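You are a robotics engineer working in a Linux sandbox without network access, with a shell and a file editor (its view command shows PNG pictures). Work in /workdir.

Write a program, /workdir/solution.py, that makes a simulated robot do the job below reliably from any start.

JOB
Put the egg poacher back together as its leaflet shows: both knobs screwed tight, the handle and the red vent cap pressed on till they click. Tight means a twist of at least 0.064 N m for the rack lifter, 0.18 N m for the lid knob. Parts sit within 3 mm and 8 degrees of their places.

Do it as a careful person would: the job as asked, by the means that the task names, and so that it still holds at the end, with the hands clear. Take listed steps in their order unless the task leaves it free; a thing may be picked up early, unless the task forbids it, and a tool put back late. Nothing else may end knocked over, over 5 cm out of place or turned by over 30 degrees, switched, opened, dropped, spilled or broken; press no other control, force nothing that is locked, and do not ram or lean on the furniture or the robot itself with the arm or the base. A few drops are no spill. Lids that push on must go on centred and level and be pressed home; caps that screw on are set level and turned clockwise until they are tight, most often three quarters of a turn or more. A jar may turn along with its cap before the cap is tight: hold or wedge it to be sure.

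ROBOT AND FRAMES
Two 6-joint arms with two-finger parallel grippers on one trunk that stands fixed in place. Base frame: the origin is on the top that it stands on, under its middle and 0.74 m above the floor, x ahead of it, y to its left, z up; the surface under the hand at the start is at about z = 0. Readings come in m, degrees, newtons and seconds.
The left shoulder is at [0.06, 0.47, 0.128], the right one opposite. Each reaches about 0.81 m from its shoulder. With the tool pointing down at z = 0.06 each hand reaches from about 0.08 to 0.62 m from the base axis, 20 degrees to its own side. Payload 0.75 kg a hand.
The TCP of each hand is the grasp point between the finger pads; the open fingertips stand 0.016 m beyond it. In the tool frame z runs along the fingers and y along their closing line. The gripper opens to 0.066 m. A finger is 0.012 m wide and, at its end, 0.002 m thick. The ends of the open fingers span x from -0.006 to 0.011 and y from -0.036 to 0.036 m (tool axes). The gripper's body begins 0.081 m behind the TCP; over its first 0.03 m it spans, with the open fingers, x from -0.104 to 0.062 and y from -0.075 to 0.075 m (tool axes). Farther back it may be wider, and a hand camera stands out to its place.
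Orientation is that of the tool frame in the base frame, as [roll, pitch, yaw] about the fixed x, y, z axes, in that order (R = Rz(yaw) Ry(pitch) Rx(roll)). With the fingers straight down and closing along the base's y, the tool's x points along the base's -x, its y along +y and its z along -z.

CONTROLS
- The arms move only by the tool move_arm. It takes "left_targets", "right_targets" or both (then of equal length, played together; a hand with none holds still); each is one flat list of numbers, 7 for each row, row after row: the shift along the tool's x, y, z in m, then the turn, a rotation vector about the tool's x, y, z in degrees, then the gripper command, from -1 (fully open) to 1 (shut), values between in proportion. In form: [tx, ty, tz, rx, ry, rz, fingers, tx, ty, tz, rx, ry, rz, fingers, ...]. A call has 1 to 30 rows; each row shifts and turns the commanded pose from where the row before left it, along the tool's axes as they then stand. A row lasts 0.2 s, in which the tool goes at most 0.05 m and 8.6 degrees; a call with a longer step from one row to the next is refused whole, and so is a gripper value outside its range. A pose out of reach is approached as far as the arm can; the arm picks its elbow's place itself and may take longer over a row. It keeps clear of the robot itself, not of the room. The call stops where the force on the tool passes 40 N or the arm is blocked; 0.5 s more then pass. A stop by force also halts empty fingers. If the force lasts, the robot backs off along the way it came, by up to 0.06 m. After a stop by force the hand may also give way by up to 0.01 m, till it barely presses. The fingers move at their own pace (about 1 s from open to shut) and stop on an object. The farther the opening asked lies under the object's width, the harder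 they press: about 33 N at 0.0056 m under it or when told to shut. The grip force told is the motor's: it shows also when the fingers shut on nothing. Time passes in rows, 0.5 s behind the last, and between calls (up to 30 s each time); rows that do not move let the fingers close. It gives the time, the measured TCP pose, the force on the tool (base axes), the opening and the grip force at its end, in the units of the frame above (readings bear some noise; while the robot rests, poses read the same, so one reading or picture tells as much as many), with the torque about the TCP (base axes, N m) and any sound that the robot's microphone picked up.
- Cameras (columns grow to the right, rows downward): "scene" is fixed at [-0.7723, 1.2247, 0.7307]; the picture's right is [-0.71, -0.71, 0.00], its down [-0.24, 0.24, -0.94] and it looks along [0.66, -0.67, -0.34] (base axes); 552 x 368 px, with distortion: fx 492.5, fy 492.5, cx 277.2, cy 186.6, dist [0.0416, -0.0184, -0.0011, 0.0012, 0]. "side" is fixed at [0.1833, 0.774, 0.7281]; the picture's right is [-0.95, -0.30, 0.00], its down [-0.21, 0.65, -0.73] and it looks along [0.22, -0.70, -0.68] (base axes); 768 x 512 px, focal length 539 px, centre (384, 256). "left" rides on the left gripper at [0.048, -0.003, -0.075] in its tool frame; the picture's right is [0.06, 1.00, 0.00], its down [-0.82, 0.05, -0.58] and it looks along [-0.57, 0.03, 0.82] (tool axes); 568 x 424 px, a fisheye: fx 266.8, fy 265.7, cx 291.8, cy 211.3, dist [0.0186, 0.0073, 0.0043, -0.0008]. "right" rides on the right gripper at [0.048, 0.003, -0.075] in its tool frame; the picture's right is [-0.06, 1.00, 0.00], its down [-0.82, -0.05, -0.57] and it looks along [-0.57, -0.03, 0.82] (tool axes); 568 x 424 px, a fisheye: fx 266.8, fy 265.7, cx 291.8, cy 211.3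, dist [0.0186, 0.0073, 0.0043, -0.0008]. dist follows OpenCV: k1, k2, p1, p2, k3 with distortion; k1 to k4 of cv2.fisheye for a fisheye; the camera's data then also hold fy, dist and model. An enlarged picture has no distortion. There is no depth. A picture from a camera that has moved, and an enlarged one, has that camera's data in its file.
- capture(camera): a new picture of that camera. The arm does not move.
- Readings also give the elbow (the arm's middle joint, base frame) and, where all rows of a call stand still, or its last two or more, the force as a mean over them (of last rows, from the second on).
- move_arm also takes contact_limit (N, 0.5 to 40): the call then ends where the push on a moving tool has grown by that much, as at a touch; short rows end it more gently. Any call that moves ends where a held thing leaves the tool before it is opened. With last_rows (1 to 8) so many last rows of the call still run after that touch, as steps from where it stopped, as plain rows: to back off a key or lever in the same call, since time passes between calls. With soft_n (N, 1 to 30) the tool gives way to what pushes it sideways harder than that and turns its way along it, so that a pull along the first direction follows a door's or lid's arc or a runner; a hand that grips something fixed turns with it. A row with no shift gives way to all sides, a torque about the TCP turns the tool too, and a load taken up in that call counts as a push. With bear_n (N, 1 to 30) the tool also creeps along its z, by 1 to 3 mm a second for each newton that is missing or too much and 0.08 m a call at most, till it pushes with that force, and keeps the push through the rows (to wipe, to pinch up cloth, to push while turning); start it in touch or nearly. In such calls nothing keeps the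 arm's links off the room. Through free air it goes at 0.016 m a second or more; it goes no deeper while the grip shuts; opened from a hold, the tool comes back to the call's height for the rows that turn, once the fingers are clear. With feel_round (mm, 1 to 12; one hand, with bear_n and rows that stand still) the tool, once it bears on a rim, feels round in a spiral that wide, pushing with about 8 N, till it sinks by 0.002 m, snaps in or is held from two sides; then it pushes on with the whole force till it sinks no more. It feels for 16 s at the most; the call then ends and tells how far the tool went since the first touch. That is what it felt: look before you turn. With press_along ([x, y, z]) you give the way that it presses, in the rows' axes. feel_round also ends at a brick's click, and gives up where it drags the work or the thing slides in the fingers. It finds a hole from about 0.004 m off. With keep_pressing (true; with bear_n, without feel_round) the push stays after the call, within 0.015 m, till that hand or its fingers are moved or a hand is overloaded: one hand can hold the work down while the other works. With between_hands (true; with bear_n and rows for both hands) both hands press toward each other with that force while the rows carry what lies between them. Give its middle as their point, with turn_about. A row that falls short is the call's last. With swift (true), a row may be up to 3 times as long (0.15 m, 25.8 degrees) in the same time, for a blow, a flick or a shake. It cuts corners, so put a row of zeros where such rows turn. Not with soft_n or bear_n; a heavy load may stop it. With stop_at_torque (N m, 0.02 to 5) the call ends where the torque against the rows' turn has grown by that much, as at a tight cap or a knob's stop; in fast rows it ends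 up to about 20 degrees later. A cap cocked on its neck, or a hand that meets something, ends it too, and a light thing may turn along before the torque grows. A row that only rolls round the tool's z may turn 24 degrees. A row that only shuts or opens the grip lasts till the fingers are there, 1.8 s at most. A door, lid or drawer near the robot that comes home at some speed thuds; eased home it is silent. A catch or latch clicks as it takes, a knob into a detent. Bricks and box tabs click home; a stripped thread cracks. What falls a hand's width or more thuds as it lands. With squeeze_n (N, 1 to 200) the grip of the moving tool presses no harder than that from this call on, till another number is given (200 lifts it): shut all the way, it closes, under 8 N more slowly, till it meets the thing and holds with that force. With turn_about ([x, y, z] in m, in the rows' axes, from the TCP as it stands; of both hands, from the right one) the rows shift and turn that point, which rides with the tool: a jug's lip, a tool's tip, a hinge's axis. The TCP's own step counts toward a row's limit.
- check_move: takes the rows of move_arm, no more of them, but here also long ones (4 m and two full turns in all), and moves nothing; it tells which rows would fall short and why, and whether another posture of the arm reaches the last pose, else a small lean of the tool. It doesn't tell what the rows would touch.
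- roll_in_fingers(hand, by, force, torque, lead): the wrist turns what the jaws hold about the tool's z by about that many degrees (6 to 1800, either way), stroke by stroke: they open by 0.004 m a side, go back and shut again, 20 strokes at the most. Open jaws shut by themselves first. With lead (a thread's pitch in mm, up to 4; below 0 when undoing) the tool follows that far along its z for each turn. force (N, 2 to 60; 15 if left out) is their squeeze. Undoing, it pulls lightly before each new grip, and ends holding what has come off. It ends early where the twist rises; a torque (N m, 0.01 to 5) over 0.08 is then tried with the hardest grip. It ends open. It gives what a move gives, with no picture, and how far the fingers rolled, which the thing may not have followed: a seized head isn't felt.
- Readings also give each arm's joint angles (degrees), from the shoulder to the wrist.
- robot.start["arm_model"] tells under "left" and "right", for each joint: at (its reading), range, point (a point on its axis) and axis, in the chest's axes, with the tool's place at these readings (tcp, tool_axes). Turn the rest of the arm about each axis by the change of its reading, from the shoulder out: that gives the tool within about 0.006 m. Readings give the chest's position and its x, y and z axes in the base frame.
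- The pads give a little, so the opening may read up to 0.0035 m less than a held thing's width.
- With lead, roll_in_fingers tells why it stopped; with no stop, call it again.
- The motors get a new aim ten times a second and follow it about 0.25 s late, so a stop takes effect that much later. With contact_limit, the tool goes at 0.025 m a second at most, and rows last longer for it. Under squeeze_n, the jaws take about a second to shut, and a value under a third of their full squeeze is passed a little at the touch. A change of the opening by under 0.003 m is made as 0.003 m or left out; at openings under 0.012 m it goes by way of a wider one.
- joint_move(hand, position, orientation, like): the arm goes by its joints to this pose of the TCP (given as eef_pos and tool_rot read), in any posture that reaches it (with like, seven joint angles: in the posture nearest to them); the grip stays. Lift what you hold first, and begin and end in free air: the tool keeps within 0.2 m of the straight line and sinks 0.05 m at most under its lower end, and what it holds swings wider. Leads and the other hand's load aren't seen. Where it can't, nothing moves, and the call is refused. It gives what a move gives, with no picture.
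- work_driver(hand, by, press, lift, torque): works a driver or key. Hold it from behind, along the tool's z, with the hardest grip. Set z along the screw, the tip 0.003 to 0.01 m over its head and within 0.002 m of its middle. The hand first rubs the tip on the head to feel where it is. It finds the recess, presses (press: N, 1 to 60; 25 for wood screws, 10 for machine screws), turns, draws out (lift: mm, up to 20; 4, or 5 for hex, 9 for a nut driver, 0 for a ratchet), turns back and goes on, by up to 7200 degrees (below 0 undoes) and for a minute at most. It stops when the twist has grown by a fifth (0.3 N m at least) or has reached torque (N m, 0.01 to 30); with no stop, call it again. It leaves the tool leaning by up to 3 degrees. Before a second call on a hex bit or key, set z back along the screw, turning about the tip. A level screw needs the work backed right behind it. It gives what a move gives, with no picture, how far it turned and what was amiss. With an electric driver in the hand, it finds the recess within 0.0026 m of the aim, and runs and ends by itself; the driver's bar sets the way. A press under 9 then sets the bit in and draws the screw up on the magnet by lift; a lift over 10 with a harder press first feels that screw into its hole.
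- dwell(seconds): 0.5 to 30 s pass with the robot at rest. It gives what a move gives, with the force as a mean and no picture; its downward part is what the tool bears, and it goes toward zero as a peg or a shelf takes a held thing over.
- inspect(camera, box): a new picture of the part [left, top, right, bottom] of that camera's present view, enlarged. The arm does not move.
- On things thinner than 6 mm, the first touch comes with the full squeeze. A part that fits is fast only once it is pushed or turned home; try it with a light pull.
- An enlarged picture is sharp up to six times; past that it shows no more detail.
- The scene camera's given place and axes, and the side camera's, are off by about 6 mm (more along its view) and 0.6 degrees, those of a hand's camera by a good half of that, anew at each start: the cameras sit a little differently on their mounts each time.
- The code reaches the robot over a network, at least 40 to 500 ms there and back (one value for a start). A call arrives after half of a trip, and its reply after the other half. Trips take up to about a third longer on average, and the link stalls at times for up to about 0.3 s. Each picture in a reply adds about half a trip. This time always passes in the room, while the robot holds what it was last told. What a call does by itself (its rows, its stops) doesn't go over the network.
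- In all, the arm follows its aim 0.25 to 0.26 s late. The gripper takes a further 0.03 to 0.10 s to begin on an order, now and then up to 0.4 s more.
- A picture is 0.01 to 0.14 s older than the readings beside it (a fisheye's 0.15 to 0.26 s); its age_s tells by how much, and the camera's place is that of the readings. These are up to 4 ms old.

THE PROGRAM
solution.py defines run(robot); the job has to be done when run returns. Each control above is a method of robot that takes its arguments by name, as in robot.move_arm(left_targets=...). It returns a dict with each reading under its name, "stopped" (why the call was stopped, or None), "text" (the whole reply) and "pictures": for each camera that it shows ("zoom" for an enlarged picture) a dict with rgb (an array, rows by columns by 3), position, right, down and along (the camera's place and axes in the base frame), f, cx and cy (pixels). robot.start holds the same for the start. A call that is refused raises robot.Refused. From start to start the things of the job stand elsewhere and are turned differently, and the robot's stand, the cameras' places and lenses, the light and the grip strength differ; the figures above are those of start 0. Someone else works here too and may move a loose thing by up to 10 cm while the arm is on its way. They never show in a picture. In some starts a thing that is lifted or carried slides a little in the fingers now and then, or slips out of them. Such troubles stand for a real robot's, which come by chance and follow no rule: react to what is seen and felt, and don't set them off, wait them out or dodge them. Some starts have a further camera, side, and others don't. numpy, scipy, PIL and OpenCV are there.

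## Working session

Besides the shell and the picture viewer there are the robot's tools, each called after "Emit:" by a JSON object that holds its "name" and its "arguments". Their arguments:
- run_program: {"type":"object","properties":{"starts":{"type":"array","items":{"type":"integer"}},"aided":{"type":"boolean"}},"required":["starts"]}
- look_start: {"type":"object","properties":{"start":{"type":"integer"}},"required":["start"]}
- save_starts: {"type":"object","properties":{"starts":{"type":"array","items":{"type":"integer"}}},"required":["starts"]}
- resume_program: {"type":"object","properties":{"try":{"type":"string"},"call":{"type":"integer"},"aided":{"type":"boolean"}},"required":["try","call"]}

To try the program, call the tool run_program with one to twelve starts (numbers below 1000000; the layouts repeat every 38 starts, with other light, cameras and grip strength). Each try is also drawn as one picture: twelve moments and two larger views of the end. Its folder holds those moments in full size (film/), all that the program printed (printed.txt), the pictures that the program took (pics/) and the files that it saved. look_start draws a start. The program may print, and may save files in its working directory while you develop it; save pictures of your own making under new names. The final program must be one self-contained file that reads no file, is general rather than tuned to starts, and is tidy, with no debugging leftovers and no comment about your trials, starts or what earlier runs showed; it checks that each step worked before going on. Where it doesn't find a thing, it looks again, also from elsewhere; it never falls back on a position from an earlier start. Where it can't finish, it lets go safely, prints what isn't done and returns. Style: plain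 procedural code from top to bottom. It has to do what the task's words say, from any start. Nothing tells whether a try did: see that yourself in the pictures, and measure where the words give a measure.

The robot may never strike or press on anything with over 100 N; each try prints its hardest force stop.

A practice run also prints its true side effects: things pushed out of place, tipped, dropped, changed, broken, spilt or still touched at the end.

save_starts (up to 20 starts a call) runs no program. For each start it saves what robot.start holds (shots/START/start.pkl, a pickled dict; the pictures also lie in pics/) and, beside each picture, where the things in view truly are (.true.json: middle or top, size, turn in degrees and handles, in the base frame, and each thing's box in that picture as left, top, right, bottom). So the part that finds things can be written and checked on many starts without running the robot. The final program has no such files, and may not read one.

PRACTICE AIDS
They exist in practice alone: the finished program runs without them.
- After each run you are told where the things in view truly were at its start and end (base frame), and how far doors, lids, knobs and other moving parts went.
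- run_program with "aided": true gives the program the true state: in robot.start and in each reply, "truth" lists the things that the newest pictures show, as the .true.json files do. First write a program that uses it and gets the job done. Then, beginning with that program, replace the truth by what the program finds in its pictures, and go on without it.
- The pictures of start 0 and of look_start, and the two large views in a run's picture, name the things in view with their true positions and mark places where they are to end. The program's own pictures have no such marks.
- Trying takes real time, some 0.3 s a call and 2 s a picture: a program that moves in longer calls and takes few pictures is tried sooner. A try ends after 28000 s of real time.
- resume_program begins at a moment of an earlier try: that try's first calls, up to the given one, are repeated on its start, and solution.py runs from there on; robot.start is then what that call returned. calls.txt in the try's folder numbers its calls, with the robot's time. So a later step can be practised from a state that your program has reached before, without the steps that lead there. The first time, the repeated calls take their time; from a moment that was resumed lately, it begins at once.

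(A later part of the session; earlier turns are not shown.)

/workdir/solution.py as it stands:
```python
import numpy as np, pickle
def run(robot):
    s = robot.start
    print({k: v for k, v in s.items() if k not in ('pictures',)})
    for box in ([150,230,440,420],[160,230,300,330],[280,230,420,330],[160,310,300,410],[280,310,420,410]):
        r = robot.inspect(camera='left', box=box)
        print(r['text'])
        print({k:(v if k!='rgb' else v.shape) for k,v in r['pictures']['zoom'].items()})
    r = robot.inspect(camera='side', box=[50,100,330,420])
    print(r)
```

```bash
cd /workdir; cat > tmp/tab.py <<'EOF'
import json,glob,pickle,sys
for s in range(20):
    th={}
    for f in sorted(glob.glob(f'shots/{s}/pics/*.true.json')):
        for t in json.load(open(f))['things']:
            th[(t['name'],tuple(t['centre']))]=t
    st=pickle.load(open(f'shots/{s}/start.pkl','rb'))
    print(s, list(st['pictures']), st['left_eef_pos'], st['right_eef_pos'])
    print('   ', '; '.join(f"{k[0].replace('poacher ','').replace('poaching ','')} {t['centre'][0]:.3f},{t['centre'][1]:.3f},{t['foot_top_z'][0]:.3f}@{t['yaw']:.0f}" + (f" tilt{t['tilt']}" if t['tilt'] else '') for k,t in sorted(th.items())))
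sizes={}
for f in glob.glob('shots/*/pics/*.true.json'):
    for t in json.load(open(f))['things']:
        sizes.setdefault(t['name'],set()).add(tuple(t['size']))
print(sizes)
EOF
python3 tmp/tab.py
```

```text
0 ['scene', 'right', 'left', 'side'] [0.2948, 0.1966, 0.2873] [0.2752, -0.0909, 0.284]
    egg leaflet 0.644,0.235,0.000@-90; finger guard 0.086,0.125,0.000@-68; grease filter leaflet 0.644,-0.205,0.000@-90; lid knob 0.432,-0.211,0.012@-14; board 0.350,-0.016,0.000@-89; handle 0.489,-0.248,0.012@-85; lid 0.407,0.220,0.012@-89; pan 0.405,-0.031,0.012@-89; rack 0.278,-0.282,0.012@-89; cup 0.231,0.238,0.012@-145; cup 0.234,0.079,0.012@-64; cup 0.235,-0.023,0.012@-99; cup 0.252,0.402,0.012@-97; rack lifter 0.178,-0.159,0.012@-138; vent cap 0.363,0.370,0.012@9
1 ['scene', 'right', 'left', 'side'] [0.3511, 0.2276, 0.2372] [0.2886, -0.031, 0.2347]
    egg leaflet 0.644,0.235,0.000@-90; finger guard 0.115,-0.064,0.000@-30; grease filter leaflet 0.644,-0.205,0.000@-90; lid knob 0.490,-0.130,0.012@-90; board 0.350,0.015,0.000@-90; handle 0.480,-0.260,0.012@-90; lid 0.410,0.250,0.012@-90; pan 0.405,-0.001,0.012@-90; rack 0.319,-0.306,0.012@155; cup 0.207,0.231,0.012@0; cup 0.235,0.009,0.012@-100; cup 0.235,0.111,0.012@-65; cup 0.244,0.380,0.012@-38; rack lifter 0.253,-0.137,0.012@27; vent cap 0.374,0.422,0.012@-92
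2 ['scene', 'right', 'left', 'side'] [0.3094, 0.1731, 0.2374] [0.3458, -0.0761, 0.235]
    egg leaflet 0.644,0.235,0.000@-90; finger guard 0.205,-0.080,0.012@-90; grease filter leaflet 0.644,-0.205,0.000@-90; lid knob 0.490,-0.130,0.012@-90; board 0.350,0.015,0.000@-90; handle 0.480,-0.261,0.012@-90; lid 0.410,0.250,0.012@-90; pan 0.405,-0.001,0.012@-90; rack 0.267,-0.318,0.012@136; cup 0.122,-0.068,0.000@152; cup 0.131,0.087,0.000@1; cup 0.155,0.343,-0.007@-72 tilt20; cup 0.235,0.213,0.012@-125; rack lifter 0.256,-0.131,0.012@-180; vent cap 0.342,0.414,0.012@-139
3 ['scene', 'right', 'left', 'side'] [0.3006, 0.1883, 0.2651] [0.3419, -0.0929, 0.2357]
    egg leaflet 0.644,0.235,0.000@-90; finger guard 0.106,-0.081,0.000@176; grease filter leaflet 0.644,-0.205,0.000@-90; lid knob 0.423,-0.301,0.012@85; board 0.350,0.015,0.000@-90; handle 0.477,-0.342,0.012@89; lid 0.410,0.250,0.012@-90; pan 0.405,-0.001,0.012@-90; rack 0.274,-0.328,0.012@-91; cup 0.122,0.016,0.000@-123; cup 0.235,0.009,0.012@-100; cup 0.235,0.213,0.012@-125; cup 0.259,0.372,0.012@-178; rack lifter 0.439,-0.192,0.012@-114; vent cap 0.325,0.464,0.000@29
4 ['scene', 'right', 'left', 'side'] [0.3121, 0.168, 0.2367] [0.3432, -0.0891, 0.2353]
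    egg leaflet 0.644,0.235,0.000@-90; finger guard 0.205,-0.080,0.012@-90; grease filter leaflet 0.644,-0.205,0.000@-90; lid knob 0.490,-0.130,0.012@-90; board 0.350,0.015,0.000@-90; handle 0.480,-0.261,0.012@-90; lid 0.410,0.250,0.012@-90; pan 0.405,-0.001,0.012@-90; rack 0.309,-0.299,0.012@37; cup 0.117,0.002,0.000@-83; cup 0.235,0.009,0.012@-100; cup 0.235,0.213,0.012@-125; cup 0.251,0.372,0.012@61; rack lifter 0.265,-0.110,0.012@-90; vent cap 0.269,0.441,0.012@-176
5 ['scene', 'right', 'left', 'side'] [0.3555, 0.2206, 0.2371] [0.3291, -0.1309, 0.2797]
    egg leaflet 0.641,0.272,0.000@-89; finger guard 0.118,0.011,0.000@19; grease filter leaflet 0.644,-0.205,0.000@-90; lid knob 0.416,-0.296,0.012@112; board 0.350,0.015,0.000@-90; handle 0.495,-0.263,0.012@104; lid 0.410,0.250,0.012@-90; pan 0.405,-0.001,0.012@-90; rack 0.275,-0.250,0.012@-90; cup 0.214,0.356,0.012@102; cup 0.235,0.009,0.012@-100; cup 0.235,0.111,0.012@-65; cup 0.235,0.213,0.012@-125; rack lifter 0.265,-0.110,0.012@-90; vent cap 0.429,0.373,0.012@33
6 ['scene', 'right', 'left', 'side'] [0.3533, 0.2245, 0.2368] [0.3498, -0.057, 0.2348]
    egg leaflet 0.644,0.235,0.000@-90; finger guard 0.104,-0.069,0.000@88; grease filter leaflet 0.644,-0.205,0.000@-90; lid knob 0.429,-0.296,0.012@85; board 0.353,0.017,0.000@-90; handle 0.438,-0.148,0.012@174; lid 0.413,0.252,0.012@-90; pan 0.408,0.001,0.012@-90; rack 0.279,-0.300,0.012@-91; cup 0.109,0.110,0.000@-90; cup 0.130,0.025,0.000@-86; cup 0.210,0.360,0.012@-133; cup 0.365,0.474,-0.008@13 tilt24; rack lifter 0.332,-0.164,0.012@10; vent cap 0.204,0.231,0.012@101
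7 ['scene', 'right', 'left', 'side'] [0.3273, 0.2611, 0.2857] [0.3483, -0.0645, 0.2354]
    egg leaflet 0.644,0.235,0.000@-90; finger guard 0.109,0.148,0.000@57; grease filter leaflet 0.644,-0.205,0.000@-90; lid knob 0.490,-0.130,0.012@-90; board 0.350,0.015,0.000@-90; handle 0.472,-0.250,0.012@-44; lid 0.410,0.250,0.012@-90; pan 0.405,-0.001,0.012@-90; rack 0.275,-0.250,0.012@-90; cup 0.122,-0.028,0.000@-25; cup 0.150,0.346,0.000@11; cup 0.235,0.111,0.012@-65; cup 0.235,0.213,0.012@-125; rack lifter 0.416,-0.158,0.012@-136; vent cap 0.271,0.384,0.012@-3
8 ['scene', 'right', 'left', 'side'] [0.3114, 0.1697, 0.28] [0.3364, -0.1112, 0.2365]
    egg leaflet 0.641,0.249,0.000@-90; finger guard 0.093,-0.025,0.000@-98; grease filter leaflet 0.644,-0.205,0.000@-90; lid knob 0.490,-0.130,0.012@-90; board 0.350,0.015,0.000@-90; handle 0.480,-0.260,0.012@-90; lid 0.410,0.250,0.012@-90; pan 0.405,-0.001,0.012@-90; rack 0.273,-0.283,0.012@-115; cup 0.119,0.088,0.000@37; cup 0.143,0.342,0.000@-123; cup 0.235,0.111,0.012@-65; cup 0.235,0.213,0.012@-125; rack lifter 0.444,-0.325,0.012@1; vent cap 0.270,0.386,0.012@-165
9 ['scene', 'right', 'left', 'side'] [0.3235, 0.145, 0.2373] [0.3173, -0.1582, 0.2362]
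    egg leaflet 0.644,0.185,0.000@-90; finger guard 0.205,-0.130,0.012@-90; grease filter leaflet 0.644,-0.255,0.000@-90; lid knob 0.424,-0.270,0.012@125; board 0.350,-0.035,0.000@-90; handle 0.480,-0.311,0.012@-90; lid 0.410,0.200,0.012@-90; pan 0.405,-0.051,0.012@-90; rack 0.275,-0.300,0.012@-90; cup 0.129,-0.006,0.000@-78; cup 0.207,0.311,0.012@-25; cup 0.235,-0.041,0.012@-100; cup 0.235,0.163,0.012@-125; rack lifter 0.110,-0.179,0.000@179 tilt180; vent cap 0.287,0.356,0.012@-125
10 ['scene', 'right', 'left', 'side'] [0.3049, 0.1803, 0.2378] [0.3401, -0.0994, 0.2357]
    egg leaflet 0.644,0.235,0.000@-90; finger guard 0.205,-0.080,0.012@-90; grease filter leaflet 0.644,-0.205,0.000@-90; lid knob 0.423,-0.251,0.012@35; board 0.350,0.015,0.000@-90; handle 0.494,-0.285,0.012@-91; lid 0.410,0.250,0.012@-90; pan 0.405,-0.001,0.012@-90; rack 0.275,-0.250,0.012@-90; cup 0.117,-0.051,0.000@-159; cup 0.200,0.324,0.012@54; cup 0.235,0.009,0.012@-100; cup 0.235,0.213,0.012@-125; rack lifter 0.265,-0.100,0.012@-44; vent cap 0.305,0.445,0.012@-141
11 ['scene', 'right', 'left', 'side'] [0.3181, 0.2724, 0.3052] [0.3516, -0.0439, 0.2354]
    egg leaflet 0.644,0.235,0.000@-90; finger guard 0.205,-0.054,0.012@-90; grease filter leaflet 0.644,-0.205,0.000@-90; lid knob 0.358,-0.147,0.012@-137; board 0.349,0.041,0.000@-90; handle 0.480,-0.234,0.012@-90; lid 0.409,0.277,0.012@-90; pan 0.404,0.026,0.012@-90; rack 0.326,-0.283,0.012@-179; cup 0.113,0.127,0.000@68; cup 0.206,0.413,0.012@150; cup 0.234,0.239,0.012@-125; cup 0.235,0.035,0.012@-100; rack lifter 0.199,-0.142,0.012@109; vent cap 0.350,0.450,0.012@-69
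12 ['scene', 'right', 'left', 'side'] [0.2984, 0.1911, 0.2711] [0.343, -0.0913, 0.2356]
    egg leaflet 0.644,0.235,0.000@-90; finger guard 0.205,-0.080,0.012@-90; grease filter leaflet 0.644,-0.205,0.000@-90; lid knob 0.434,-0.159,0.012@-133; board 0.350,0.015,0.000@-90; handle 0.503,-0.309,0.012@-91; lid 0.410,0.250,0.012@-90; pan 0.405,-0.001,0.012@-90; rack 0.275,-0.250,0.012@-90; cup 0.115,0.109,0.000@-154; cup 0.202,0.233,0.012@-15; cup 0.234,0.361,0.012@117; cup 0.235,0.111,0.012@-65; rack lifter 0.436,-0.291,0.012@-175; vent cap 0.402,0.385,0.012@-56
13 ['scene', 'right', 'left', 'side'] [0.2923, 0.2008, 0.283] [0.3482, -0.0664, 0.2353]
    egg leaflet 0.644,0.235,0.000@-90; finger guard 0.209,-0.051,0.012@-90; grease filter leaflet 0.644,-0.205,0.000@-90; lid knob 0.494,-0.101,0.012@-90; board 0.354,0.044,0.000@-90; handle 0.484,-0.232,0.012@-90; lid 0.414,0.279,0.012@-90; pan 0.409,0.028,0.012@-90; rack 0.272,-0.319,0.012@-47; cup 0.112,0.164,0.000@133; cup 0.128,0.006,0.000@95; cup 0.212,0.351,0.012@127; cup 0.239,0.242,0.012@-125; rack lifter 0.443,-0.326,0.012@-27; vent cap 0.297,0.405,0.012@35
14 ['scene', 'right', 'left', 'side'] [0.2732, 0.2258, 0.306] [0.2887, -0.0293, 0.2348]
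    egg leaflet 0.644,0.235,0.000@-90; finger guard 0.088,-0.043,0.000@-65; grease filter leaflet 0.644,-0.205,0.000@-90; lid knob 0.410,-0.182,0.012@108; board 0.350,0.015,0.000@-90; handle 0.470,-0.339,0.012@-74; lid 0.425,0.336,0.012@179; pan 0.405,-0.001,0.012@-90; rack 0.275,-0.250,0.012@-90; cup 0.122,0.087,0.000@65; cup 0.156,0.319,-0.008@-65 tilt21; cup 0.235,0.009,0.012@-100; cup 0.235,0.213,0.012@-125; rack lifter 0.199,-0.131,0.012@-171; vent cap 0.282,0.468,0.000@-31
15 ['scene', 'right', 'left', 'side'] [0.2935, 0.1987, 0.2956] [0.3471, -0.0704, 0.2352]
    egg leaflet 0.644,0.235,0.000@-90; finger guard 0.105,0.005,0.000@-147; grease filter leaflet 0.644,-0.205,0.000@-90; lid knob 0.484,-0.133,0.012@-90; board 0.344,0.012,0.000@-90; handle 0.474,-0.264,0.012@-90; lid 0.404,0.247,0.012@-90; pan 0.399,-0.004,0.012@-90; rack 0.308,-0.296,0.012@-134; cup 0.229,0.006,0.012@-100; cup 0.229,0.108,0.012@-65; cup 0.229,0.210,0.012@-125; cup 0.236,0.363,0.012@-60; rack lifter 0.211,-0.125,0.012@41; vent cap 0.293,0.439,0.012@47
16 ['scene', 'right', 'left', 'side'] [0.3549, 0.2217, 0.2369] [0.3298, -0.1281, 0.2356]
    egg leaflet 0.644,0.235,0.000@-90; finger guard 0.098,-0.048,0.000@-154; grease filter leaflet 0.644,-0.205,0.000@-90; lid knob 0.427,-0.251,0.012@-156; board 0.350,0.015,0.000@-90; handle 0.480,-0.260,0.012@-90; lid 0.410,0.250,0.012@-90; pan 0.405,-0.001,0.012@-90; rack 0.275,-0.250,0.012@-90; cup 0.119,0.045,0.000@78; cup 0.213,0.396,0.012@-60; cup 0.235,0.111,0.012@-65; cup 0.235,0.213,0.012@-125; rack lifter 0.411,-0.319,0.012@-49; vent cap 0.294,0.435,0.012@-64
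17 ['scene', 'right', 'left', 'side'] [0.342, 0.2413, 0.2696] [0.2805, -0.0732, 0.2796]
    egg leaflet 0.644,0.235,0.000@-90; finger guard 0.095,0.044,0.000@-108; grease filter leaflet 0.644,-0.205,0.000@-90; lid knob 0.490,-0.130,0.012@-90; board 0.350,0.015,0.000@-90; handle 0.479,-0.237,0.012@-77; lid 0.410,0.250,0.012@-90; pan 0.405,-0.001,0.012@-90; rack 0.275,-0.250,0.012@-90; cup 0.129,0.140,0.000@-101; cup 0.178,0.331,0.012@-101; cup 0.235,0.111,0.012@-65; cup 0.235,0.213,0.012@-125; rack lifter 0.418,-0.197,0.012@96; vent cap 0.345,0.449,0.012@38
18 ['scene', 'right', 'left', 'side'] [0.3074, 0.1771, 0.2368] [0.3445, -0.0812, 0.235]
    egg leaflet 0.644,0.235,0.000@-90; finger guard 0.205,-0.080,0.012@-90; grease filter leaflet 0.644,-0.205,0.000@-90; lid knob 0.461,-0.169,0.012@47; board 0.350,0.015,0.000@-90; handle 0.467,-0.297,0.012@-61; lid 0.410,0.250,0.012@-90; pan 0.405,-0.001,0.012@-90; rack 0.303,-0.265,0.012@-89; cup 0.113,0.037,0.000@177; cup 0.158,0.341,-0.008@102 tilt24; cup 0.235,0.009,0.012@-100; cup 0.235,0.213,0.012@-125; rack lifter 0.277,-0.133,0.012@132; vent cap 0.272,0.414,0.012@-153
19 ['scene', 'right', 'left', 'side'] [0.3161, 0.161, 0.2373] [0.3447, -0.0825, 0.2353]
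    egg leaflet 0.644,0.235,0.000@-90; finger guard 0.103,0.093,0.000@-160; grease filter leaflet 0.644,-0.205,0.000@-90; lid knob 0.426,-0.241,0.012@96; board 0.354,0.004,0.000@-90; handle 0.484,-0.271,0.012@-90; lid 0.414,0.239,0.012@-90; pan 0.409,-0.012,0.012@-90; rack 0.279,-0.261,0.012@-90; cup 0.179,0.308,0.012@-155; cup 0.239,-0.002,0.012@-100; cup 0.239,0.100,0.012@-65; cup 0.239,0.202,0.012@-125; rack lifter 0.242,-0.123,0.012@-78; vent cap 0.312,0.439,0.012@46
{'poacher pan': {(0.23, 0.199, 0.058)}, 'poacher rack': {(0.186, 0.186, 0.02)}, 'poaching cup': {(0.069, 0.066, 0.043)}, 'poacher lid': {(0.198, 0.198, 0.04)}, 'finger guard': {(0.044, 0.044, 0.008)}, 'rack lifter': {(0.021, 0.021, 0.024)}, 'lid knob': {(0.038, 0.038, 0.029)}, 'vent cap': {(0.015, 0.015, 0.015)}, 'poacher handle': {(0.149, 0.024, 0.018)}, 'poacher board': {(0.88, 0.35, 0.012)}, 'grease filter leaflet': {(0.42, 0.193, 0.265)}, 'egg poacher leaflet': {(0.42, 0.193, 0.265)}}
```

```bash
cd /workdir; python3 -c "
from PIL import Image
W=Image.new('RGB',(1536,1024))
for i,s in enumerate((2,6,9,14)): W.paste(Image.open(f'shots/{s}/pics/000_side.png'),((i%2)*768,(i//2)*512))
W.save('tmp/a.png')
import pickle
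for s in list(range(20))+list(range(38,58)):
    st=pickle.load(open(f'shots/{s}/start.pkl','rb'))
    p=st['pictures']
    print(s,[ (k,p[k]['position'].round(2).tolist(),p[k]['rgb'].shape[:2],p[k]['f']) for k in p if k in('scene','side')], p['left']['f'],p['left']['cx'],p['left']['cy'],p['right']['f'], st['chest position'])
" | head -24
```

```text
0 [('scene', [-0.77, 1.22, 0.73], (368, 552), 492.5), ('side', [0.18, 0.77, 0.73], (512, 768), 539.3)] 266.8 291.8 211.3 266.8 [-0.0, 0.0002, 0.1279]
1 [('scene', [0.1, 0.89, 0.48], (368, 552), 456.3), ('side', [0.67, -0.45, 0.91], (512, 768), 473.6)] 266.8 291.8 211.3 266.8 [0.0, 0.0001, 0.1279]
2 [('scene', [0.36, 0.92, 0.37], (368, 552), 451.8), ('side', [0.15, 0.65, 0.87], (512, 768), 566.4)] 266.8 291.8 211.3 266.8 [0.0, 0.0001, 0.1279]
3 [('scene', [0.06, 0.91, 0.53], (368, 552), 419.8), ('side', [-0.46, 0.83, 0.95], (512, 768), 703.4)] 266.8 291.8 211.3 266.8 [0.0003, -0.0, 0.1279]
4 [('scene', [0.03, 0.9, 0.41], (368, 552), 446.2), ('side', [0.51, 0.74, 0.75], (512, 768), 599.4)] 266.8 291.8 211.3 266.8 [-0.0, -0.0001, 0.1281]
5 [('scene', [0.11, 0.92, 0.47], (368, 552), 483.3), ('side', [-0.64, 1.08, 1.16], (512, 768), 703.4)] 266.8 291.8 211.3 266.8 [0.0001, 0.0001, 0.1281]
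6 [('scene', [-0.03, 0.88, 0.49], (368, 552), 492.5), ('side', [0.6, 1.06, 0.95], (512, 768), 703.4)] 266.8 291.8 211.3 266.8 [-0.0, -0.0001, 0.1281]
7 [('scene', [-0.36, 0.62, 0.53], (368, 552), 492.5), ('side', [0.56, 0.73, 0.72], (512, 768), 571.2)] 266.8 291.8 211.3 266.8 [-0.0001, -0.0001, 0.1279]
8 [('scene', [0.59, 0.86, 0.43], (368, 552), 416.5), ('side', [-0.69, 0.9, 1.27], (512, 768), 703.4)] 266.8 291.8 211.3 266.8 [-0.0, -0.0001, 0.128]
9 [('scene', [0.64, 0.75, 0.54], (368, 552), 399.9), ('side', [0.07, -0.23, 1.06], (512, 768), 565.3)] 266.8 291.8 211.3 266.8 [-0.0001, -0.0, 0.128]
10 [('scene', [0.23, 0.97, 0.43], (368, 552), 453.5), ('side', [-0.15, 0.63, 0.82], (512, 768), 681.2)] 266.8 291.8 211.3 266.8 [0.0001, 0.0001, 0.1279]
11 [('scene', [-0.16, 1.14, 0.68], (368, 552), 492.5), ('side', [0.55, 0.56, 0.91], (512, 768), 531.0)] 266.8 291.8 211.3 266.8 [-0.0, -0.0, 0.128]
12 [('scene', [0.11, 0.88, 0.56], (368, 552), 450.9), ('side', [0.66, 0.87, 1.09], (512, 768), 703.4)] 266.8 291.8 211.3 266.8 [0.0001, -0.0001, 0.1281]
13 [('scene', [0.58, 0.84, 0.49], (368, 552), 409.3), ('side', [-0.47, 0.72, 0.98], (512, 768), 703.4)] 266.8 291.8 211.3 266.8 [0.0001, -0.0, 0.1279]
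14 [('scene', [0.18, 0.95, 0.52], (368, 552), 459.0), ('side', [-0.24, 0.56, 0.83], (512, 768), 658.8)] 266.8 291.8 211.3 266.8 [-0.0001, 0.0001, 0.1281]
15 [('scene', [0.59, 0.83, 0.53], (368, 552), 407.0), ('side', [-0.64, 0.91, 1.31], (512, 768), 703.4)] 266.8 291.8 211.3 266.8 [-0.0, 0.0002, 0.1281]
16 [('scene', [0.04, 0.9, 0.46], (368, 552), 482.5), ('side', [0.57, 0.62, 0.85], (512, 768), 520.5)] 266.8 291.8 211.3 266.8 [-0.0001, 0.0001, 0.128]
17 [('scene', [0.53, 0.86, 0.55], (368, 552), 410.7), ('side', [0.07, -0.04, 1.08], (512, 768), 670.8)] 266.8 291.8 211.3 266.8 [-0.0, -0.0001, 0.1279]
18 [('scene', [0.62, 0.87, 0.44], (368, 552), 439.5), ('side', [-0.55, 0.8, 1.46], (512, 768), 703.4)] 266.8 291.8 211.3 266.8 [0.0001, 0.0, 0.128]
19 [('scene', [0.23, 0.9, 0.57], (368, 552), 407.8), ('side', [-0.33, 0.93, 0.91], (512, 768), 703.4)] 266.8 291.8 211.3 266.8 [0.0, 0.0, 0.1279]
38 [('scene', [-0.19, 1.13, 0.63], (368, 552), 492.5), ('side', [0.45, 0.76, 0.72], (512, 768), 572.2)] 266.8 291.8 211.3 266.8 [0.0002, 0.0001, 0.1281]
39 [('scene', [-0.39, 0.61, 0.55], (368, 552), 492.5), ('side', [0.63, 0.71, 1.21], (512, 768), 703.4)] 266.8 291.8 211.3 266.8 [-0.0001, 0.0, 0.128]
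40 [('scene', [0.12, 0.91, 0.39], (368, 552), 492.5), ('side', [-0.22, 0.7, 1.17], (512, 768), 703.4)] 266.8 291.8 211.3 266.8 [0.0001, -0.0001, 0.128]
41 [('scene', [0.4, 0.97, 0.34], (368, 552), 453.2), ('side', [-0.61, 1.75, 1.27], (512, 768), 703.4)] 266.8 291.8 211.3 266.8 [-0.0001, 0.0, 0.1278]
```

View /workdir/tmp/a.png

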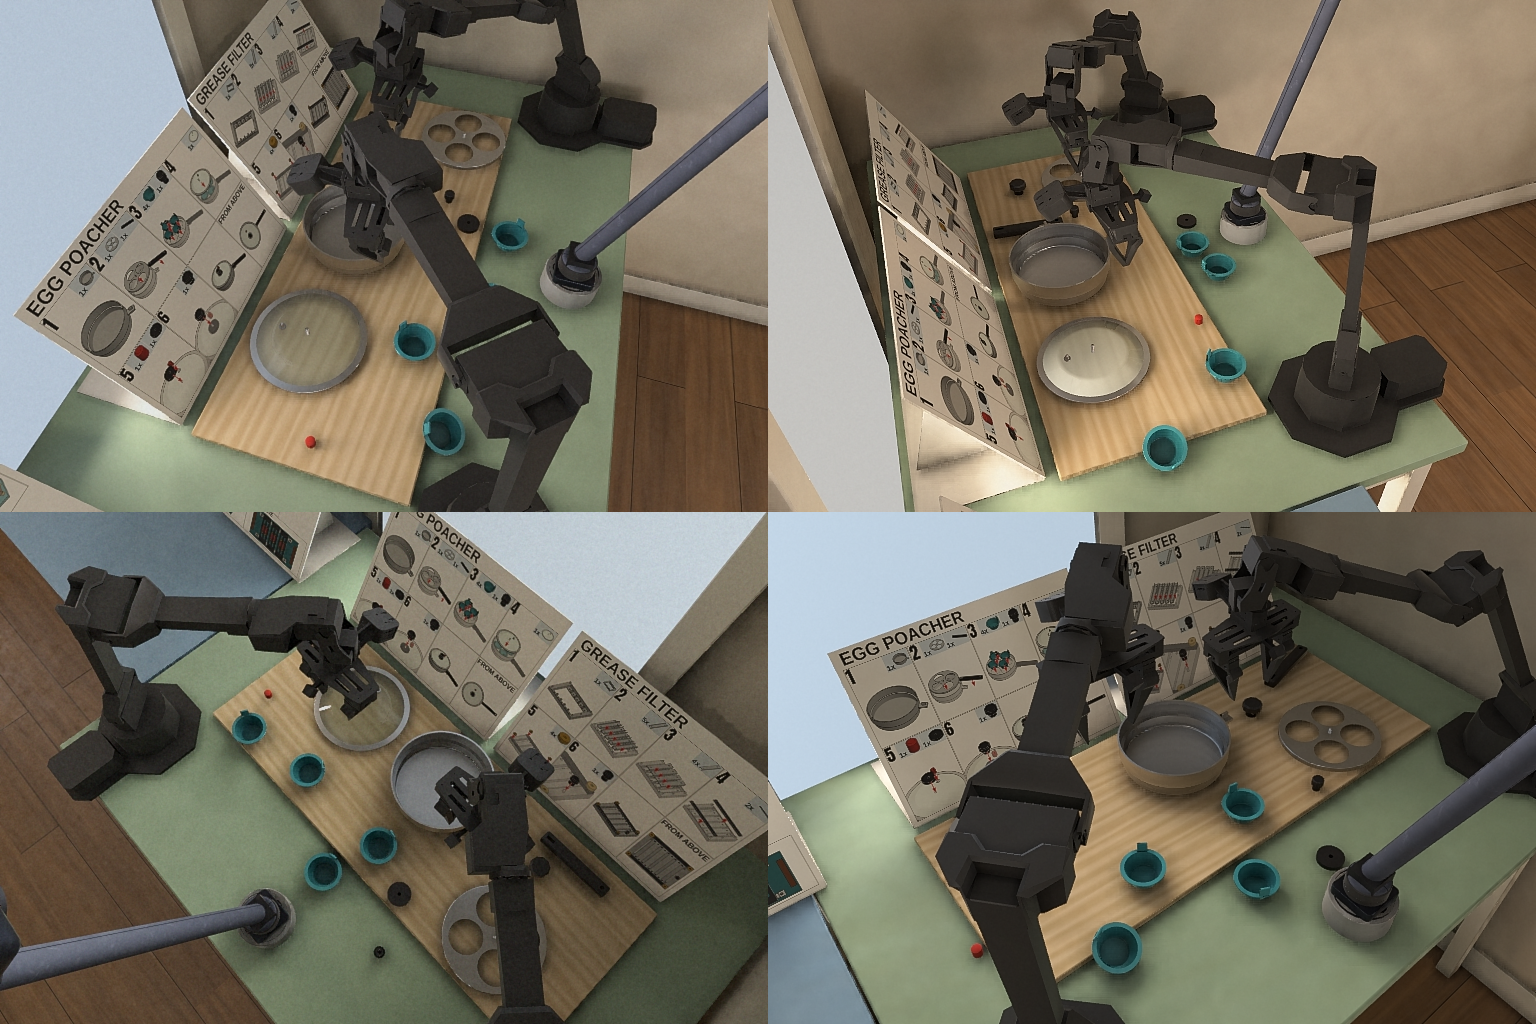

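Emit:
{"name": "look_start", "arguments": {"start": 9}}

```text
time: 0.0
left_eef_pos: [0.3235, 0.145, 0.2373]
left_tool_rot: [179.6, -0.4, -180.0]
left_wrist_force: [-0.4, 1.0, 0.7]
left_torque: [0.0, -0.02, -0.04]
left_width: 0.0659
left_grasp_force: 0.0
left_joint angles: [50.9, 12.2, 0.0, 72.3, 0.1, 96.0, 50.9]
left_elbow: [0.137, 0.3751, 0.4089]
right_eef_pos: [0.3173, -0.1582, 0.2362]
right_tool_rot: [-179.4, -0.5, 180.0]
right_wrist_force: [-0.4, 0.7, -0.2]
right_torque: [-0.01, 0.0, 0.01]
right_width: 0.0659
right_grasp_force: 0.1
right_joint angles: [50.5, 9.4, 0.0, 76.5, 0.0, 94.9, 50.4]
right_elbow: [0.1291, -0.3871, 0.4138]
chest position: [-0.0001, -0.0, 0.128]
chest axes: [[1.0, 0.0, 0.0], [0.0, 1.0, 0.0], [0.0, 0.0, 1.0]]
pictures: runs/004_start9/pics/000_scene.png, runs/004_start9/pics/000_right.png, runs/004_start9/pics/000_left.png, runs/004_start9/pics/000_side.png
```

View /workdir/runs/002_start0/film.png

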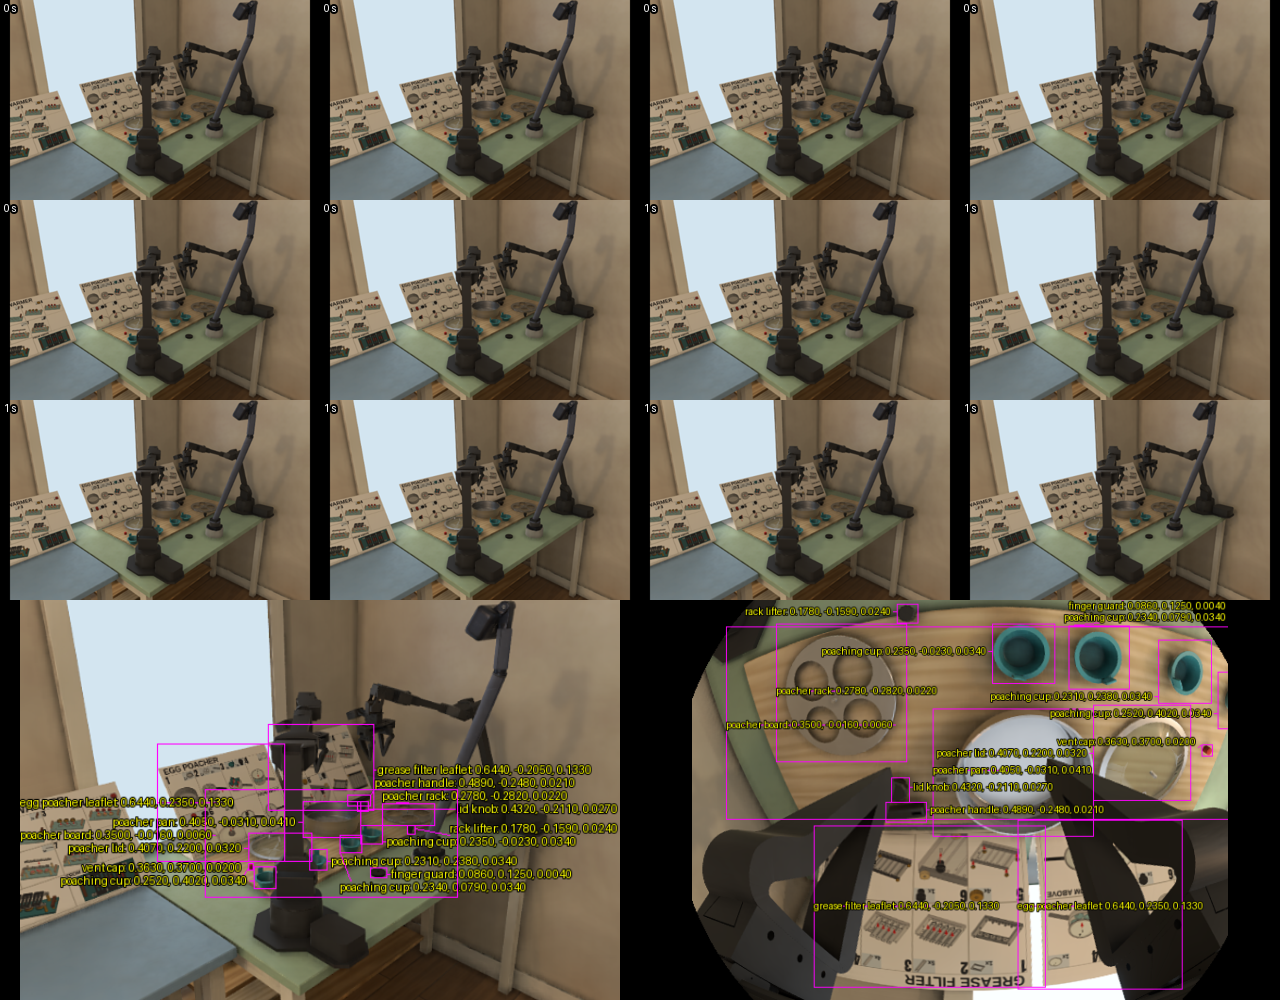

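```bash
cd /workdir
cat > lib0.py <<'EOF'
import numpy as np, time, pickle, os
from scipy.spatial.transform import Rotation as Rot
def pose(r,h):
    return np.array(r[h+'_eef_pos']), Rot.from_euler('xyz', r[h+'_tool_rot'], degrees=True).as_matrix()
def down(yaw=0,pitch=0):
    return Rot.from_euler('z',yaw,degrees=True).as_matrix()@Rot.from_euler('y',pitch,degrees=True).as_matrix()@np.diag([-1.,1,-1])
def rows(p0,R0,p1,R1,g,step=0.04,ang=8,n=None):
    rv=Rot.from_matrix(R0.T@R1).as_rotvec(degrees=True)
    n=n or int(max(1,np.ceil(np.linalg.norm(p1-p0)/step),np.ceil(np.linalg.norm(rv)/ang)))
    out=[];R=R0
    for i in range(n):
        out+=list(R.T@(p1-p0)/n)+list(rv/n)+[g]
        R=R@Rot.from_rotvec(rv/n,degrees=True).as_matrix()
    return [float(x) for x in out]
def brief(r,h):
    return f"t={r['time']} p={r[h+'_eef_pos']} rot={r[h+'_tool_rot']} F={r[h+'_wrist_force']} T={r[h+'_torque']} w={r[h+'_width']} gf={r[h+'_grasp_force']} stop={r['stopped']}"
EOF
cat lib0.py > solution.py; cat >> solution.py <<'EOF'
def run(robot):
    print(os.getcwd(), os.listdir('.'), os.path.exists('/workdir/lib0.py'), dir(robot))
    r=robot.start
    h='right'
    t=time.time()
    for k in range(3):
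        r=robot.move_arm(right_targets=[0,0,0,0,0,0,-1]); print(brief(r,h), list(r['pictures']), time.time()-t)
    print(r['text'])
    for k in range(3):
        r=robot.move_arm(right_targets=[0,0,0.02,0,0,0,-1]); print(brief(r,h), time.time()-t)
    for k in range(3):
        r=robot.move_arm(right_targets=[0,0,-0.02,0,0,0,-1]); print(brief(r,h), time.time()-t)
    for d in (0.001,0.001,0.001,0.001,-0.001,-0.001,-0.001,-0.001,-0.001,-0.001):
        r=robot.move_arm(right_targets=[d,0,0,0,0,0,-1]); print(brief(r,h), time.time()-t)
    for d in (0.001,0.001,0.001,0.001,-0.001,-0.001,-0.001,-0.001,-0.001,-0.001):
        r=robot.move_arm(right_targets=[0,d,0,0,0,0,-1]); print(brief(r,h), time.time()-t)
    r=robot.capture(camera='right'); print(r.keys(), r['text'], time.time()-t)
    r=robot.inspect(camera='right',box=[200,150,380,280]); print(r.keys(), r['text'], time.time()-t)
    r=robot.dwell(seconds=0.5); print(brief(r,h), time.time()-t)
EOF
```

```text
(no output)
```

Emit:
{"name": "run_program", "arguments": {"starts": [0]}}

```text
start 0: the program ran to its end; ended at 26 s after 32 calls; force stops 0; side effects: none; picture: runs/005_start0/film.png
truly, at the start (base frame, m): poacher pan middle [0.405, -0.031, 0.041], turned -89.0 degrees; poacher rack middle [0.278, -0.282, 0.022], turned -89.0 degrees; poaching cup middle [0.252, 0.402, 0.034], turned -97.0 degrees; poaching cup middle [0.231, 0.238, 0.034], turned -145.0 degrees; poaching cup middle [0.234, 0.079, 0.034], turned -64.0 degrees; poaching cup middle [0.235, -0.023, 0.034], turned -99.0 degrees; poacher lid middle [0.407, 0.22, 0.032], turned -89.0 degrees; finger guard middle [0.086, 0.125, 0.004], turned -68.0 degrees; rack lifter middle [0.178, -0.159, 0.024], turned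 -138.0 degrees; lid knob middle [0.432, -0.211, 0.027], turned -14.0 degrees; vent cap middle [0.363, 0.37, 0.02], turned 9.0 degrees; poacher handle middle [0.489, -0.248, 0.021], turned -85.0 degrees; poacher board middle [0.35, -0.016, 0.006], turned -89.0 degrees; egg poacher leaflet middle [0.644, 0.235, 0.133], turned -90.0 degrees; grease filter leaflet middle [0.644, -0.205, 0.133], turned -90.0 degrees
truly, at the end (base frame, m): poacher pan middle [0.405, -0.031, 0.041], turned -89.0 degrees; poacher rack middle [0.278, -0.282, 0.022], turned -89.0 degrees; poaching cup middle [0.252, 0.402, 0.034], turned -97.0 degrees; poaching cup middle [0.231, 0.238, 0.034], turned -145.0 degrees; poaching cup middle [0.234, 0.079, 0.034], turned -64.0 degrees; poaching cup middle [0.235, -0.023, 0.034], turned -99.0 degrees; poacher lid middle [0.407, 0.22, 0.032], turned -89.0 degrees; finger guard middle [0.086, 0.125, 0.004], turned -68.0 degrees; rack lifter middle [0.178, -0.159, 0.024], turned -138.0 degrees; lid knob middle [0.432, -0.211, 0.027], turned -14.0 degrees; vent cap middle [0.363, 0.37, 0.02], turned 9.0 degrees; poacher handle middle [0.489, -0.248, 0.021], turned -85.0 degrees; poacher board middle [0.35, -0.016, 0.006], turned -89.0 degrees; egg poacher leaflet middle [0.644, 0.235, 0.133], turned -90.0 degrees; grease filter leaflet middle [0.644, -0.205, 0.133], turned -90.0 degrees
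4.6, -7.8, -4.5] T=[0.12, 0.02, 0.03] w=0.066 gf=0.0 stop=None 4.0745849609375
t=13.5 p=[0.2718, -0.0917, 0.2868] rot=[-179.8, -0.1, -179.8] F=[-2.9, -4.1, -2.3] T=[0.08, 0.02, 0.02] w=0.066 gf=0.0 stop=None 4.316482305526733
t=14.3 p=[0.2725, -0.0921, 0.2869] rot=[-179.9, -0.1, -179.9] F=[-8.2, -13.1, -8.9] T=[0.25, -0.06, 0.0] w=0.066 gf=0.1 stop=None 4.548347473144531
t=15.2 p=[0.2732, -0.0921, 0.2876] rot=[180.0, -0.1, -179.9] F=[-7.2, -13.2, -9.4] T=[0.3, -0.1, -0.01] w=0.066 gf=0.1 stop=None 4.776991605758667
t=16.0 p=[0.2742, -0.0925, 0.2871] rot=[-179.9, -0.1, -179.9] F=[-7.3, -11.8, -8.0] T=[0.2, -0.07, 0.01] w=0.066 gf=0.1 stop=None 5.193557024002075
t=16.9 p=[0.2752, -0.0913, 0.2867] rot=[180.0, 0.0, -179.9] F=[-8.3, -12.6, -9.6] T=[0.34, -0.12, -0.03] w=0.066 gf=0.1 stop=None 5.437842845916748
t=17.7 p=[0.2755, -0.0909, 0.2871] rot=[180.0, 0.0, -179.9] F=[-7.5, -13.3, -8.9] T=[0.26, -0.03, 0.02] w=0.066 gf=0.0 stop=None 5.6793212890625
t=18.5 p=[0.2759, -0.0901, 0.287] rot=[180.0, 0.0, -179.9] F=[-8.2, -13.2, -10.3] T=[0.32, -0.12, 0.0] w=0.066 gf=0.1 stop=None 5.928006410598755
t=19.4 p=[0.2765, -0.0892, 0.2875] rot=[180.0, 0.0, -179.9] F=[-7.1, -13.3, -9.4] T=[0.35, -0.11, 0.03] w=0.066 gf=0.1 stop=None 6.173197507858276
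t=20.2 p=[0.2765, -0.0891, 0.2875] rot=[180.0, 0.0, -179.9] F=[-4.3, -8.5, -5.0] T=[0.16, -0.07, 0.01] w=0.066 gf=0.0 stop=None 6.415334939956665
t=21.1 p=[0.2765, -0.0891, 0.2874] rot=[180.0, 0.0, -179.9] F=[0.9, 1.2, 2.1] T=[0.03, 0.02, 0.0] w=0.066 gf=0.0 stop=None 6.852139234542847
t=21.9 p=[0.276, -0.0899, 0.2854] rot=[-179.6, -0.2, -179.9] F=[3.1, 7.2, 6.1] T=[-0.23, 0.2, 0.01] w=0.066 gf=0.0 stop=None 7.106842279434204
t=22.7 p=[0.2761, -0.0901, 0.2837] rot=[-179.4, -0.3, -179.9] F=[4.4, 8.5, 7.3] T=[-0.28, 0.24, -0.02] w=0.066 gf=0.1 stop=None 7.342379093170166
t=23.6 p=[0.2768, -0.0908, 0.2829] rot=[-179.3, -0.4, -179.9] F=[5.3, 10.8, 7.8] T=[-0.3, 0.22, -0.01] w=0.066 gf=0.1 stop=None 7.590049982070923
t=24.4 p=[0.2767, -0.0912, 0.2815] rot=[-179.1, -0.5, -179.9] F=[5.7, 10.5, 8.4] T=[-0.3, 0.22, 0.02] w=0.066 gf=0.0 stop=None 7.836311340332031
dict_keys(['stopped', 'text', 'taken', 'pictures']) taken 8.620756387710571
dict_keys(['stopped', 'text', '2.98 times; it has an f, cx and cy of its own', 'pictures']) 2.98 times; it has an f, cx and cy of its own 9.196935176849365
t=25.9 p=[0.2767, -0.0913, 0.2814] rot=[-179.1, -0.5, -179.9] F=[4.7, 9.8, 7.2] T=[-0.25, 0.22, -0.02] w=0.066 gf=0.0 stop=None 9.517003536224365
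```

```bash
cd /workdir; d=$(ls -d runs/* | tail -1); cat $d/printed.txt | cut -c1-400; ls $d/pics | wc -l; ls $d/pics | head -20
```

```text
/workdir/runs/005_start0 ['.link', 'solution.py', 'printed.txt', 'pics'] True ['Refused', '__class__', '__delattr__', '__dict__', '__dir__', '__doc__', '__eq__', '__firstlineno__', '__format__', '__ge__', '__getattr__', '__getattribute__', '__getstate__', '__gt__', '__hash__', '__init__', '__init_subclass__', '__le__', '__lt__', '__module__', '__ne__', '__new__', '__reduce__', '__reduce_ex__', '__
t=0.8 p=[0.2749, -0.0909, 0.2841] rot=[-179.5, -0.4, -179.9] F=[-2.1, -3.8, -4.0] T=[0.25, -0.25, -0.05] w=0.066 gf=0.1 stop=None [] 0.25292420387268066
t=1.6 p=[0.2749, -0.091, 0.2842] rot=[-179.5, -0.4, -179.9] F=[-2.8, -2.5, -3.8] T=[0.24, -0.2, -0.01] w=0.066 gf=0.1 stop=None [] 0.47387242317199707
t=2.5 p=[0.275, -0.091, 0.2842] rot=[-179.5, -0.4, -179.9] F=[-2.6, -2.9, -3.4] T=[0.24, -0.21, -0.01] w=0.066 gf=0.0 stop=None [] 0.7233664989471436
time: 2.5
left_eef_pos: [0.2949, 0.1964, 0.2873]
left_tool_rot: [179.5, -0.4, -180.0]
left_wrist_force: [-0.6, 0.5, -0.5]
left_mean force: [-0.2, 0.75, -0.71]
left_torque: [-0.07, -0.04, 0.0]
left_width: 0.066
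left_grasp_force: 0.0
left_joint angles: [49.3, 1.8, 0.0, 76.5, 0.0, 102.3, 49.3]
left_elbow: [0.1051, 0.418, 0.426]
right_eef_pos: [0.275, -0.091, 0.2842]
right_tool_rot: [-179.5, -0.4, -179.9]
right_wrist_force: [-2.6, -2.9, -3.4]
right_mean force: [-2.35, -3.05, -3.79]
right_torque: [0.24, -0.21, -0.01]
right_width: 0.066
right_grasp_force: 0.0
right_joint angles: [60.4, 18.5, 0.0, 53.9, 0.2, 108.2, 60.3]
right_elbow: [0.1351, -0.338, 0.3939]
right joints allow a turn about the tool's z of: [110.0, -230.0]
chest position: [-0.0, 0.0002, 0.1279]
chest axes: [[1.0, 0.0, 0.0], [0.0, 1.0, 0.0], [0.0, 0.0, 1.0]]
t=3.4 p=[0.276, -0.0891, 0.2548] rot=[-178.3, -1.1, -179.9] F=[8.3, 16.2, 7.1] T=[-0.29, 0.15, -0.02] w=0.066 gf=0.1 stop=None 1.0196623802185059
t=4.3 p=[0.2761, -0.0889, 0.2359] rot=[-178.4, -1.0, -179.9] F=[8.8, 14.5, 5.7] T=[-0.24, 0.18, 0.02] w=0.066 gf=0.2 stop=None 1.2877788543701172
t=5.1 p=[0.2752, -0.0898, 0.2168] rot=[-178.4, -1.0, -179.8] F=[8.3, 14.1, 4.6] T=[-0.25, 0.21, 0.03] w=0.066 gf=0.1 stop=None 1.5543780326843262
t=6.0 p=[0.2754, -0.0903, 0.2368] rot=[-178.9, -0.7, -179.8] F=[-2.8, -3.9, -5.7] T=[0.32, -0.1, -0.01] w=0.066 gf=0.1 stop=None 2.004037857055664
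t=6.8 p=[0.2747, -0.0916, 0.2641] rot=[-179.7, -0.2, -179.9] F=[-5.7, -9.8, -6.5] T=[0.3, -0.1, 0.02] w=0.066 gf=0.1 stop=None 2.249722957611084
t=7.6 p=[0.2739, -0.0933, 0.2868] rot=[180.0, -0.1, -179.9] F=[-7.1, -12.5, -10.2] T=[0.32, -0.08, 0.02] w=0.066 gf=0.0 stop=None 2.501032590866089
t=8.5 p=[0.2737, -0.0928, 0.2878] rot=[180.0, -0.1, -179.8] F=[-7.7, -13.5, -9.7] T=[0.32, -0.12, 0.03] w=0.066 gf=0.0 stop=None 2.738672971725464
t=9.3 p=[0.2729, -0.0923, 0.2878] rot=[180.0, -0.1, -179.8] F=[-1.1, -2.1, -0.7] T=[0.07, 0.05, 0.07] w=0.066 gf=0.1 stop=None 2.9701454639434814
t=10.2 p=[0.2724, -0.092, 0.2876] rot=[180.0, -0.1, -179.7] F=[-1.3, -1.1, -0.2] T=[0.03, 0.05, 0.05] w=0.066 gf=0.1 stop=None 3.202575206756592
t=11.0 p=[0.2714, -0.0915, 0.287] rot=[-179.9, -0.1, -179.7] F=[3.5, 4.8, 6.1] T=[-0.11, 0.14, 0.02] w=0.066 gf=0.2 stop=None 3.6072874069213867
t=11.8 p=[0.2713, -0.0915, 0.2868] rot=[-179.8, -0.1, -179.7] F=[-0.5, -1.7, 0.2] T=[0.07, 0.05, 0.03] w=0.066 gf=0.0 stop=None 3.8386080265045166
t=12.7 p=[0.2713, -0.0915, 0.2868] rot=[-179.8, -0.1, -179.7] F=[-4.6, -7.8, -4.5] T=[0.12, 0.02, 0.03] w=0.066 gf=0.0 stop=None 4.0745849609375
t=13.5 p=[0.2718, -0.0917, 0.2868] rot=[-179.8, -0.1, -179.8] F=[-2.9, -4.1, -2.3] T=[0.08, 0.02, 0.02] w=0.066 gf=0.0 stop=None 4.316482305526733
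t=14.3 p=[0.2725, -0.0921, 0.2869] rot=[-179.9, -0.1, -179.9] F=[-8.2, -13.1, -8.9] T=[0.25, -0.06, 0.0] w=0.066 gf=0.1 stop=None 4.548347473144531
t=15.2 p=[0.2732, -0.0921, 0.2876] rot=[180.0, -0.1, -179.9] F=[-7.2, -13.2, -9.4] T=[0.3, -0.1, -0.01] w=0.066 gf=0.1 stop=None 4.776991605758667
t=16.0 p=[0.2742, -0.0925, 0.2871] rot=[-179.9, -0.1, -179.9] F=[-7.3, -11.8, -8.0] T=[0.2, -0.07, 0.01] w=0.066 gf=0.1 stop=None 5.193557024002075
t=16.9 p=[0.2752, -0.0913, 0.2867] rot=[180.0, 0.0, -179.9] F=[-8.3, -12.6, -9.6] T=[0.34, -0.12, -0.03] w=0.066 gf=0.1 stop=None 5.437842845916748
t=17.7 p=[0.2755, -0.0909, 0.2871] rot=[180.0, 0.0, -179.9] F=[-7.5, -13.3, -8.9] T=[0.26, -0.03, 0.02] w=0.066 gf=0.0 stop=None 5.6793212890625
t=18.5 p=[0.2759, -0.0901, 0.287] rot=[180.0, 0.0, -179.9] F=[-8.2, -13.2, -10.3] T=[0.32, -0.12, 0.0] w=0.066 gf=0.1 stop=None 5.928006410598755
t=19.4 p=[0.2765, -0.0892, 0.2875] rot=[180.0, 0.0, -179.9] F=[-7.1, -13.3, -9.4] T=[0.35, -0.11, 0.03] w=0.066 gf=0.1 stop=None 6.173197507858276
t=20.2 p=[0.2765, -0.0891, 0.2875] rot=[180.0, 0.0, -179.9] F=[-4.3, -8.5, -5.0] T=[0.16, -0.07, 0.01] w=0.066 gf=0.0 stop=None 6.415334939956665
t=21.1 p=[0.2765, -0.0891, 0.2874] rot=[180.0, 0.0, -179.9] F=[0.9, 1.2, 2.1] T=[0.03, 0.02, 0.0] w=0.066 gf=0.0 stop=None 6.852139234542847
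t=21.9 p=[0.276, -0.0899, 0.2854] rot=[-179.6, -0.2, -179.9] F=[3.1, 7.2, 6.1] T=[-0.23, 0.2, 0.01] w=0.066 gf=0.0 stop=None 7.106842279434204
t=22.7 p=[0.2761, -0.0901, 0.2837] rot=[-179.4, -0.3, -179.9] F=[4.4, 8.5, 7.3] T=[-0.28, 0.24, -0.02] w=0.066 gf=0.1 stop=None 7.342379093170166
t=23.6 p=[0.2768, -0.0908, 0.2829] rot=[-179.3, -0.4, -179.9] F=[5.3, 10.8, 7.8] T=[-0.3, 0.22, -0.01] w=0.066 gf=0.1 stop=None 7.590049982070923
t=24.4 p=[0.2767, -0.0912, 0.2815] rot=[-179.1, -0.5, -179.9] F=[5.7, 10.5, 8.4] T=[-0.3, 0.22, 0.02] w=0.066 gf=0.0 stop=None 7.836311340332031
dict_keys(['stopped', 'text', 'taken', 'pictures']) taken 8.620756387710571
dict_keys(['stopped', 'text', '2.98 times; it has an f, cx and cy of its own', 'pictures']) 2.98 times; it has an f, cx and cy of its own 9.196935176849365
t=25.9 p=[0.2767, -0.0913, 0.2814] rot=[-179.1, -0.5, -179.9] F=[4.7, 9.8, 7.2] T=[-0.25, 0.22, -0.02] w=0.066 gf=0.0 stop=None 9.517003536224365
12
000_left.json
000_left.png
000_right.json
000_right.png
000_scene.json
000_scene.png
000_side.json
000_side.png
034_right.json
034_right.png
035_zoom.json
035_zoom.png
```

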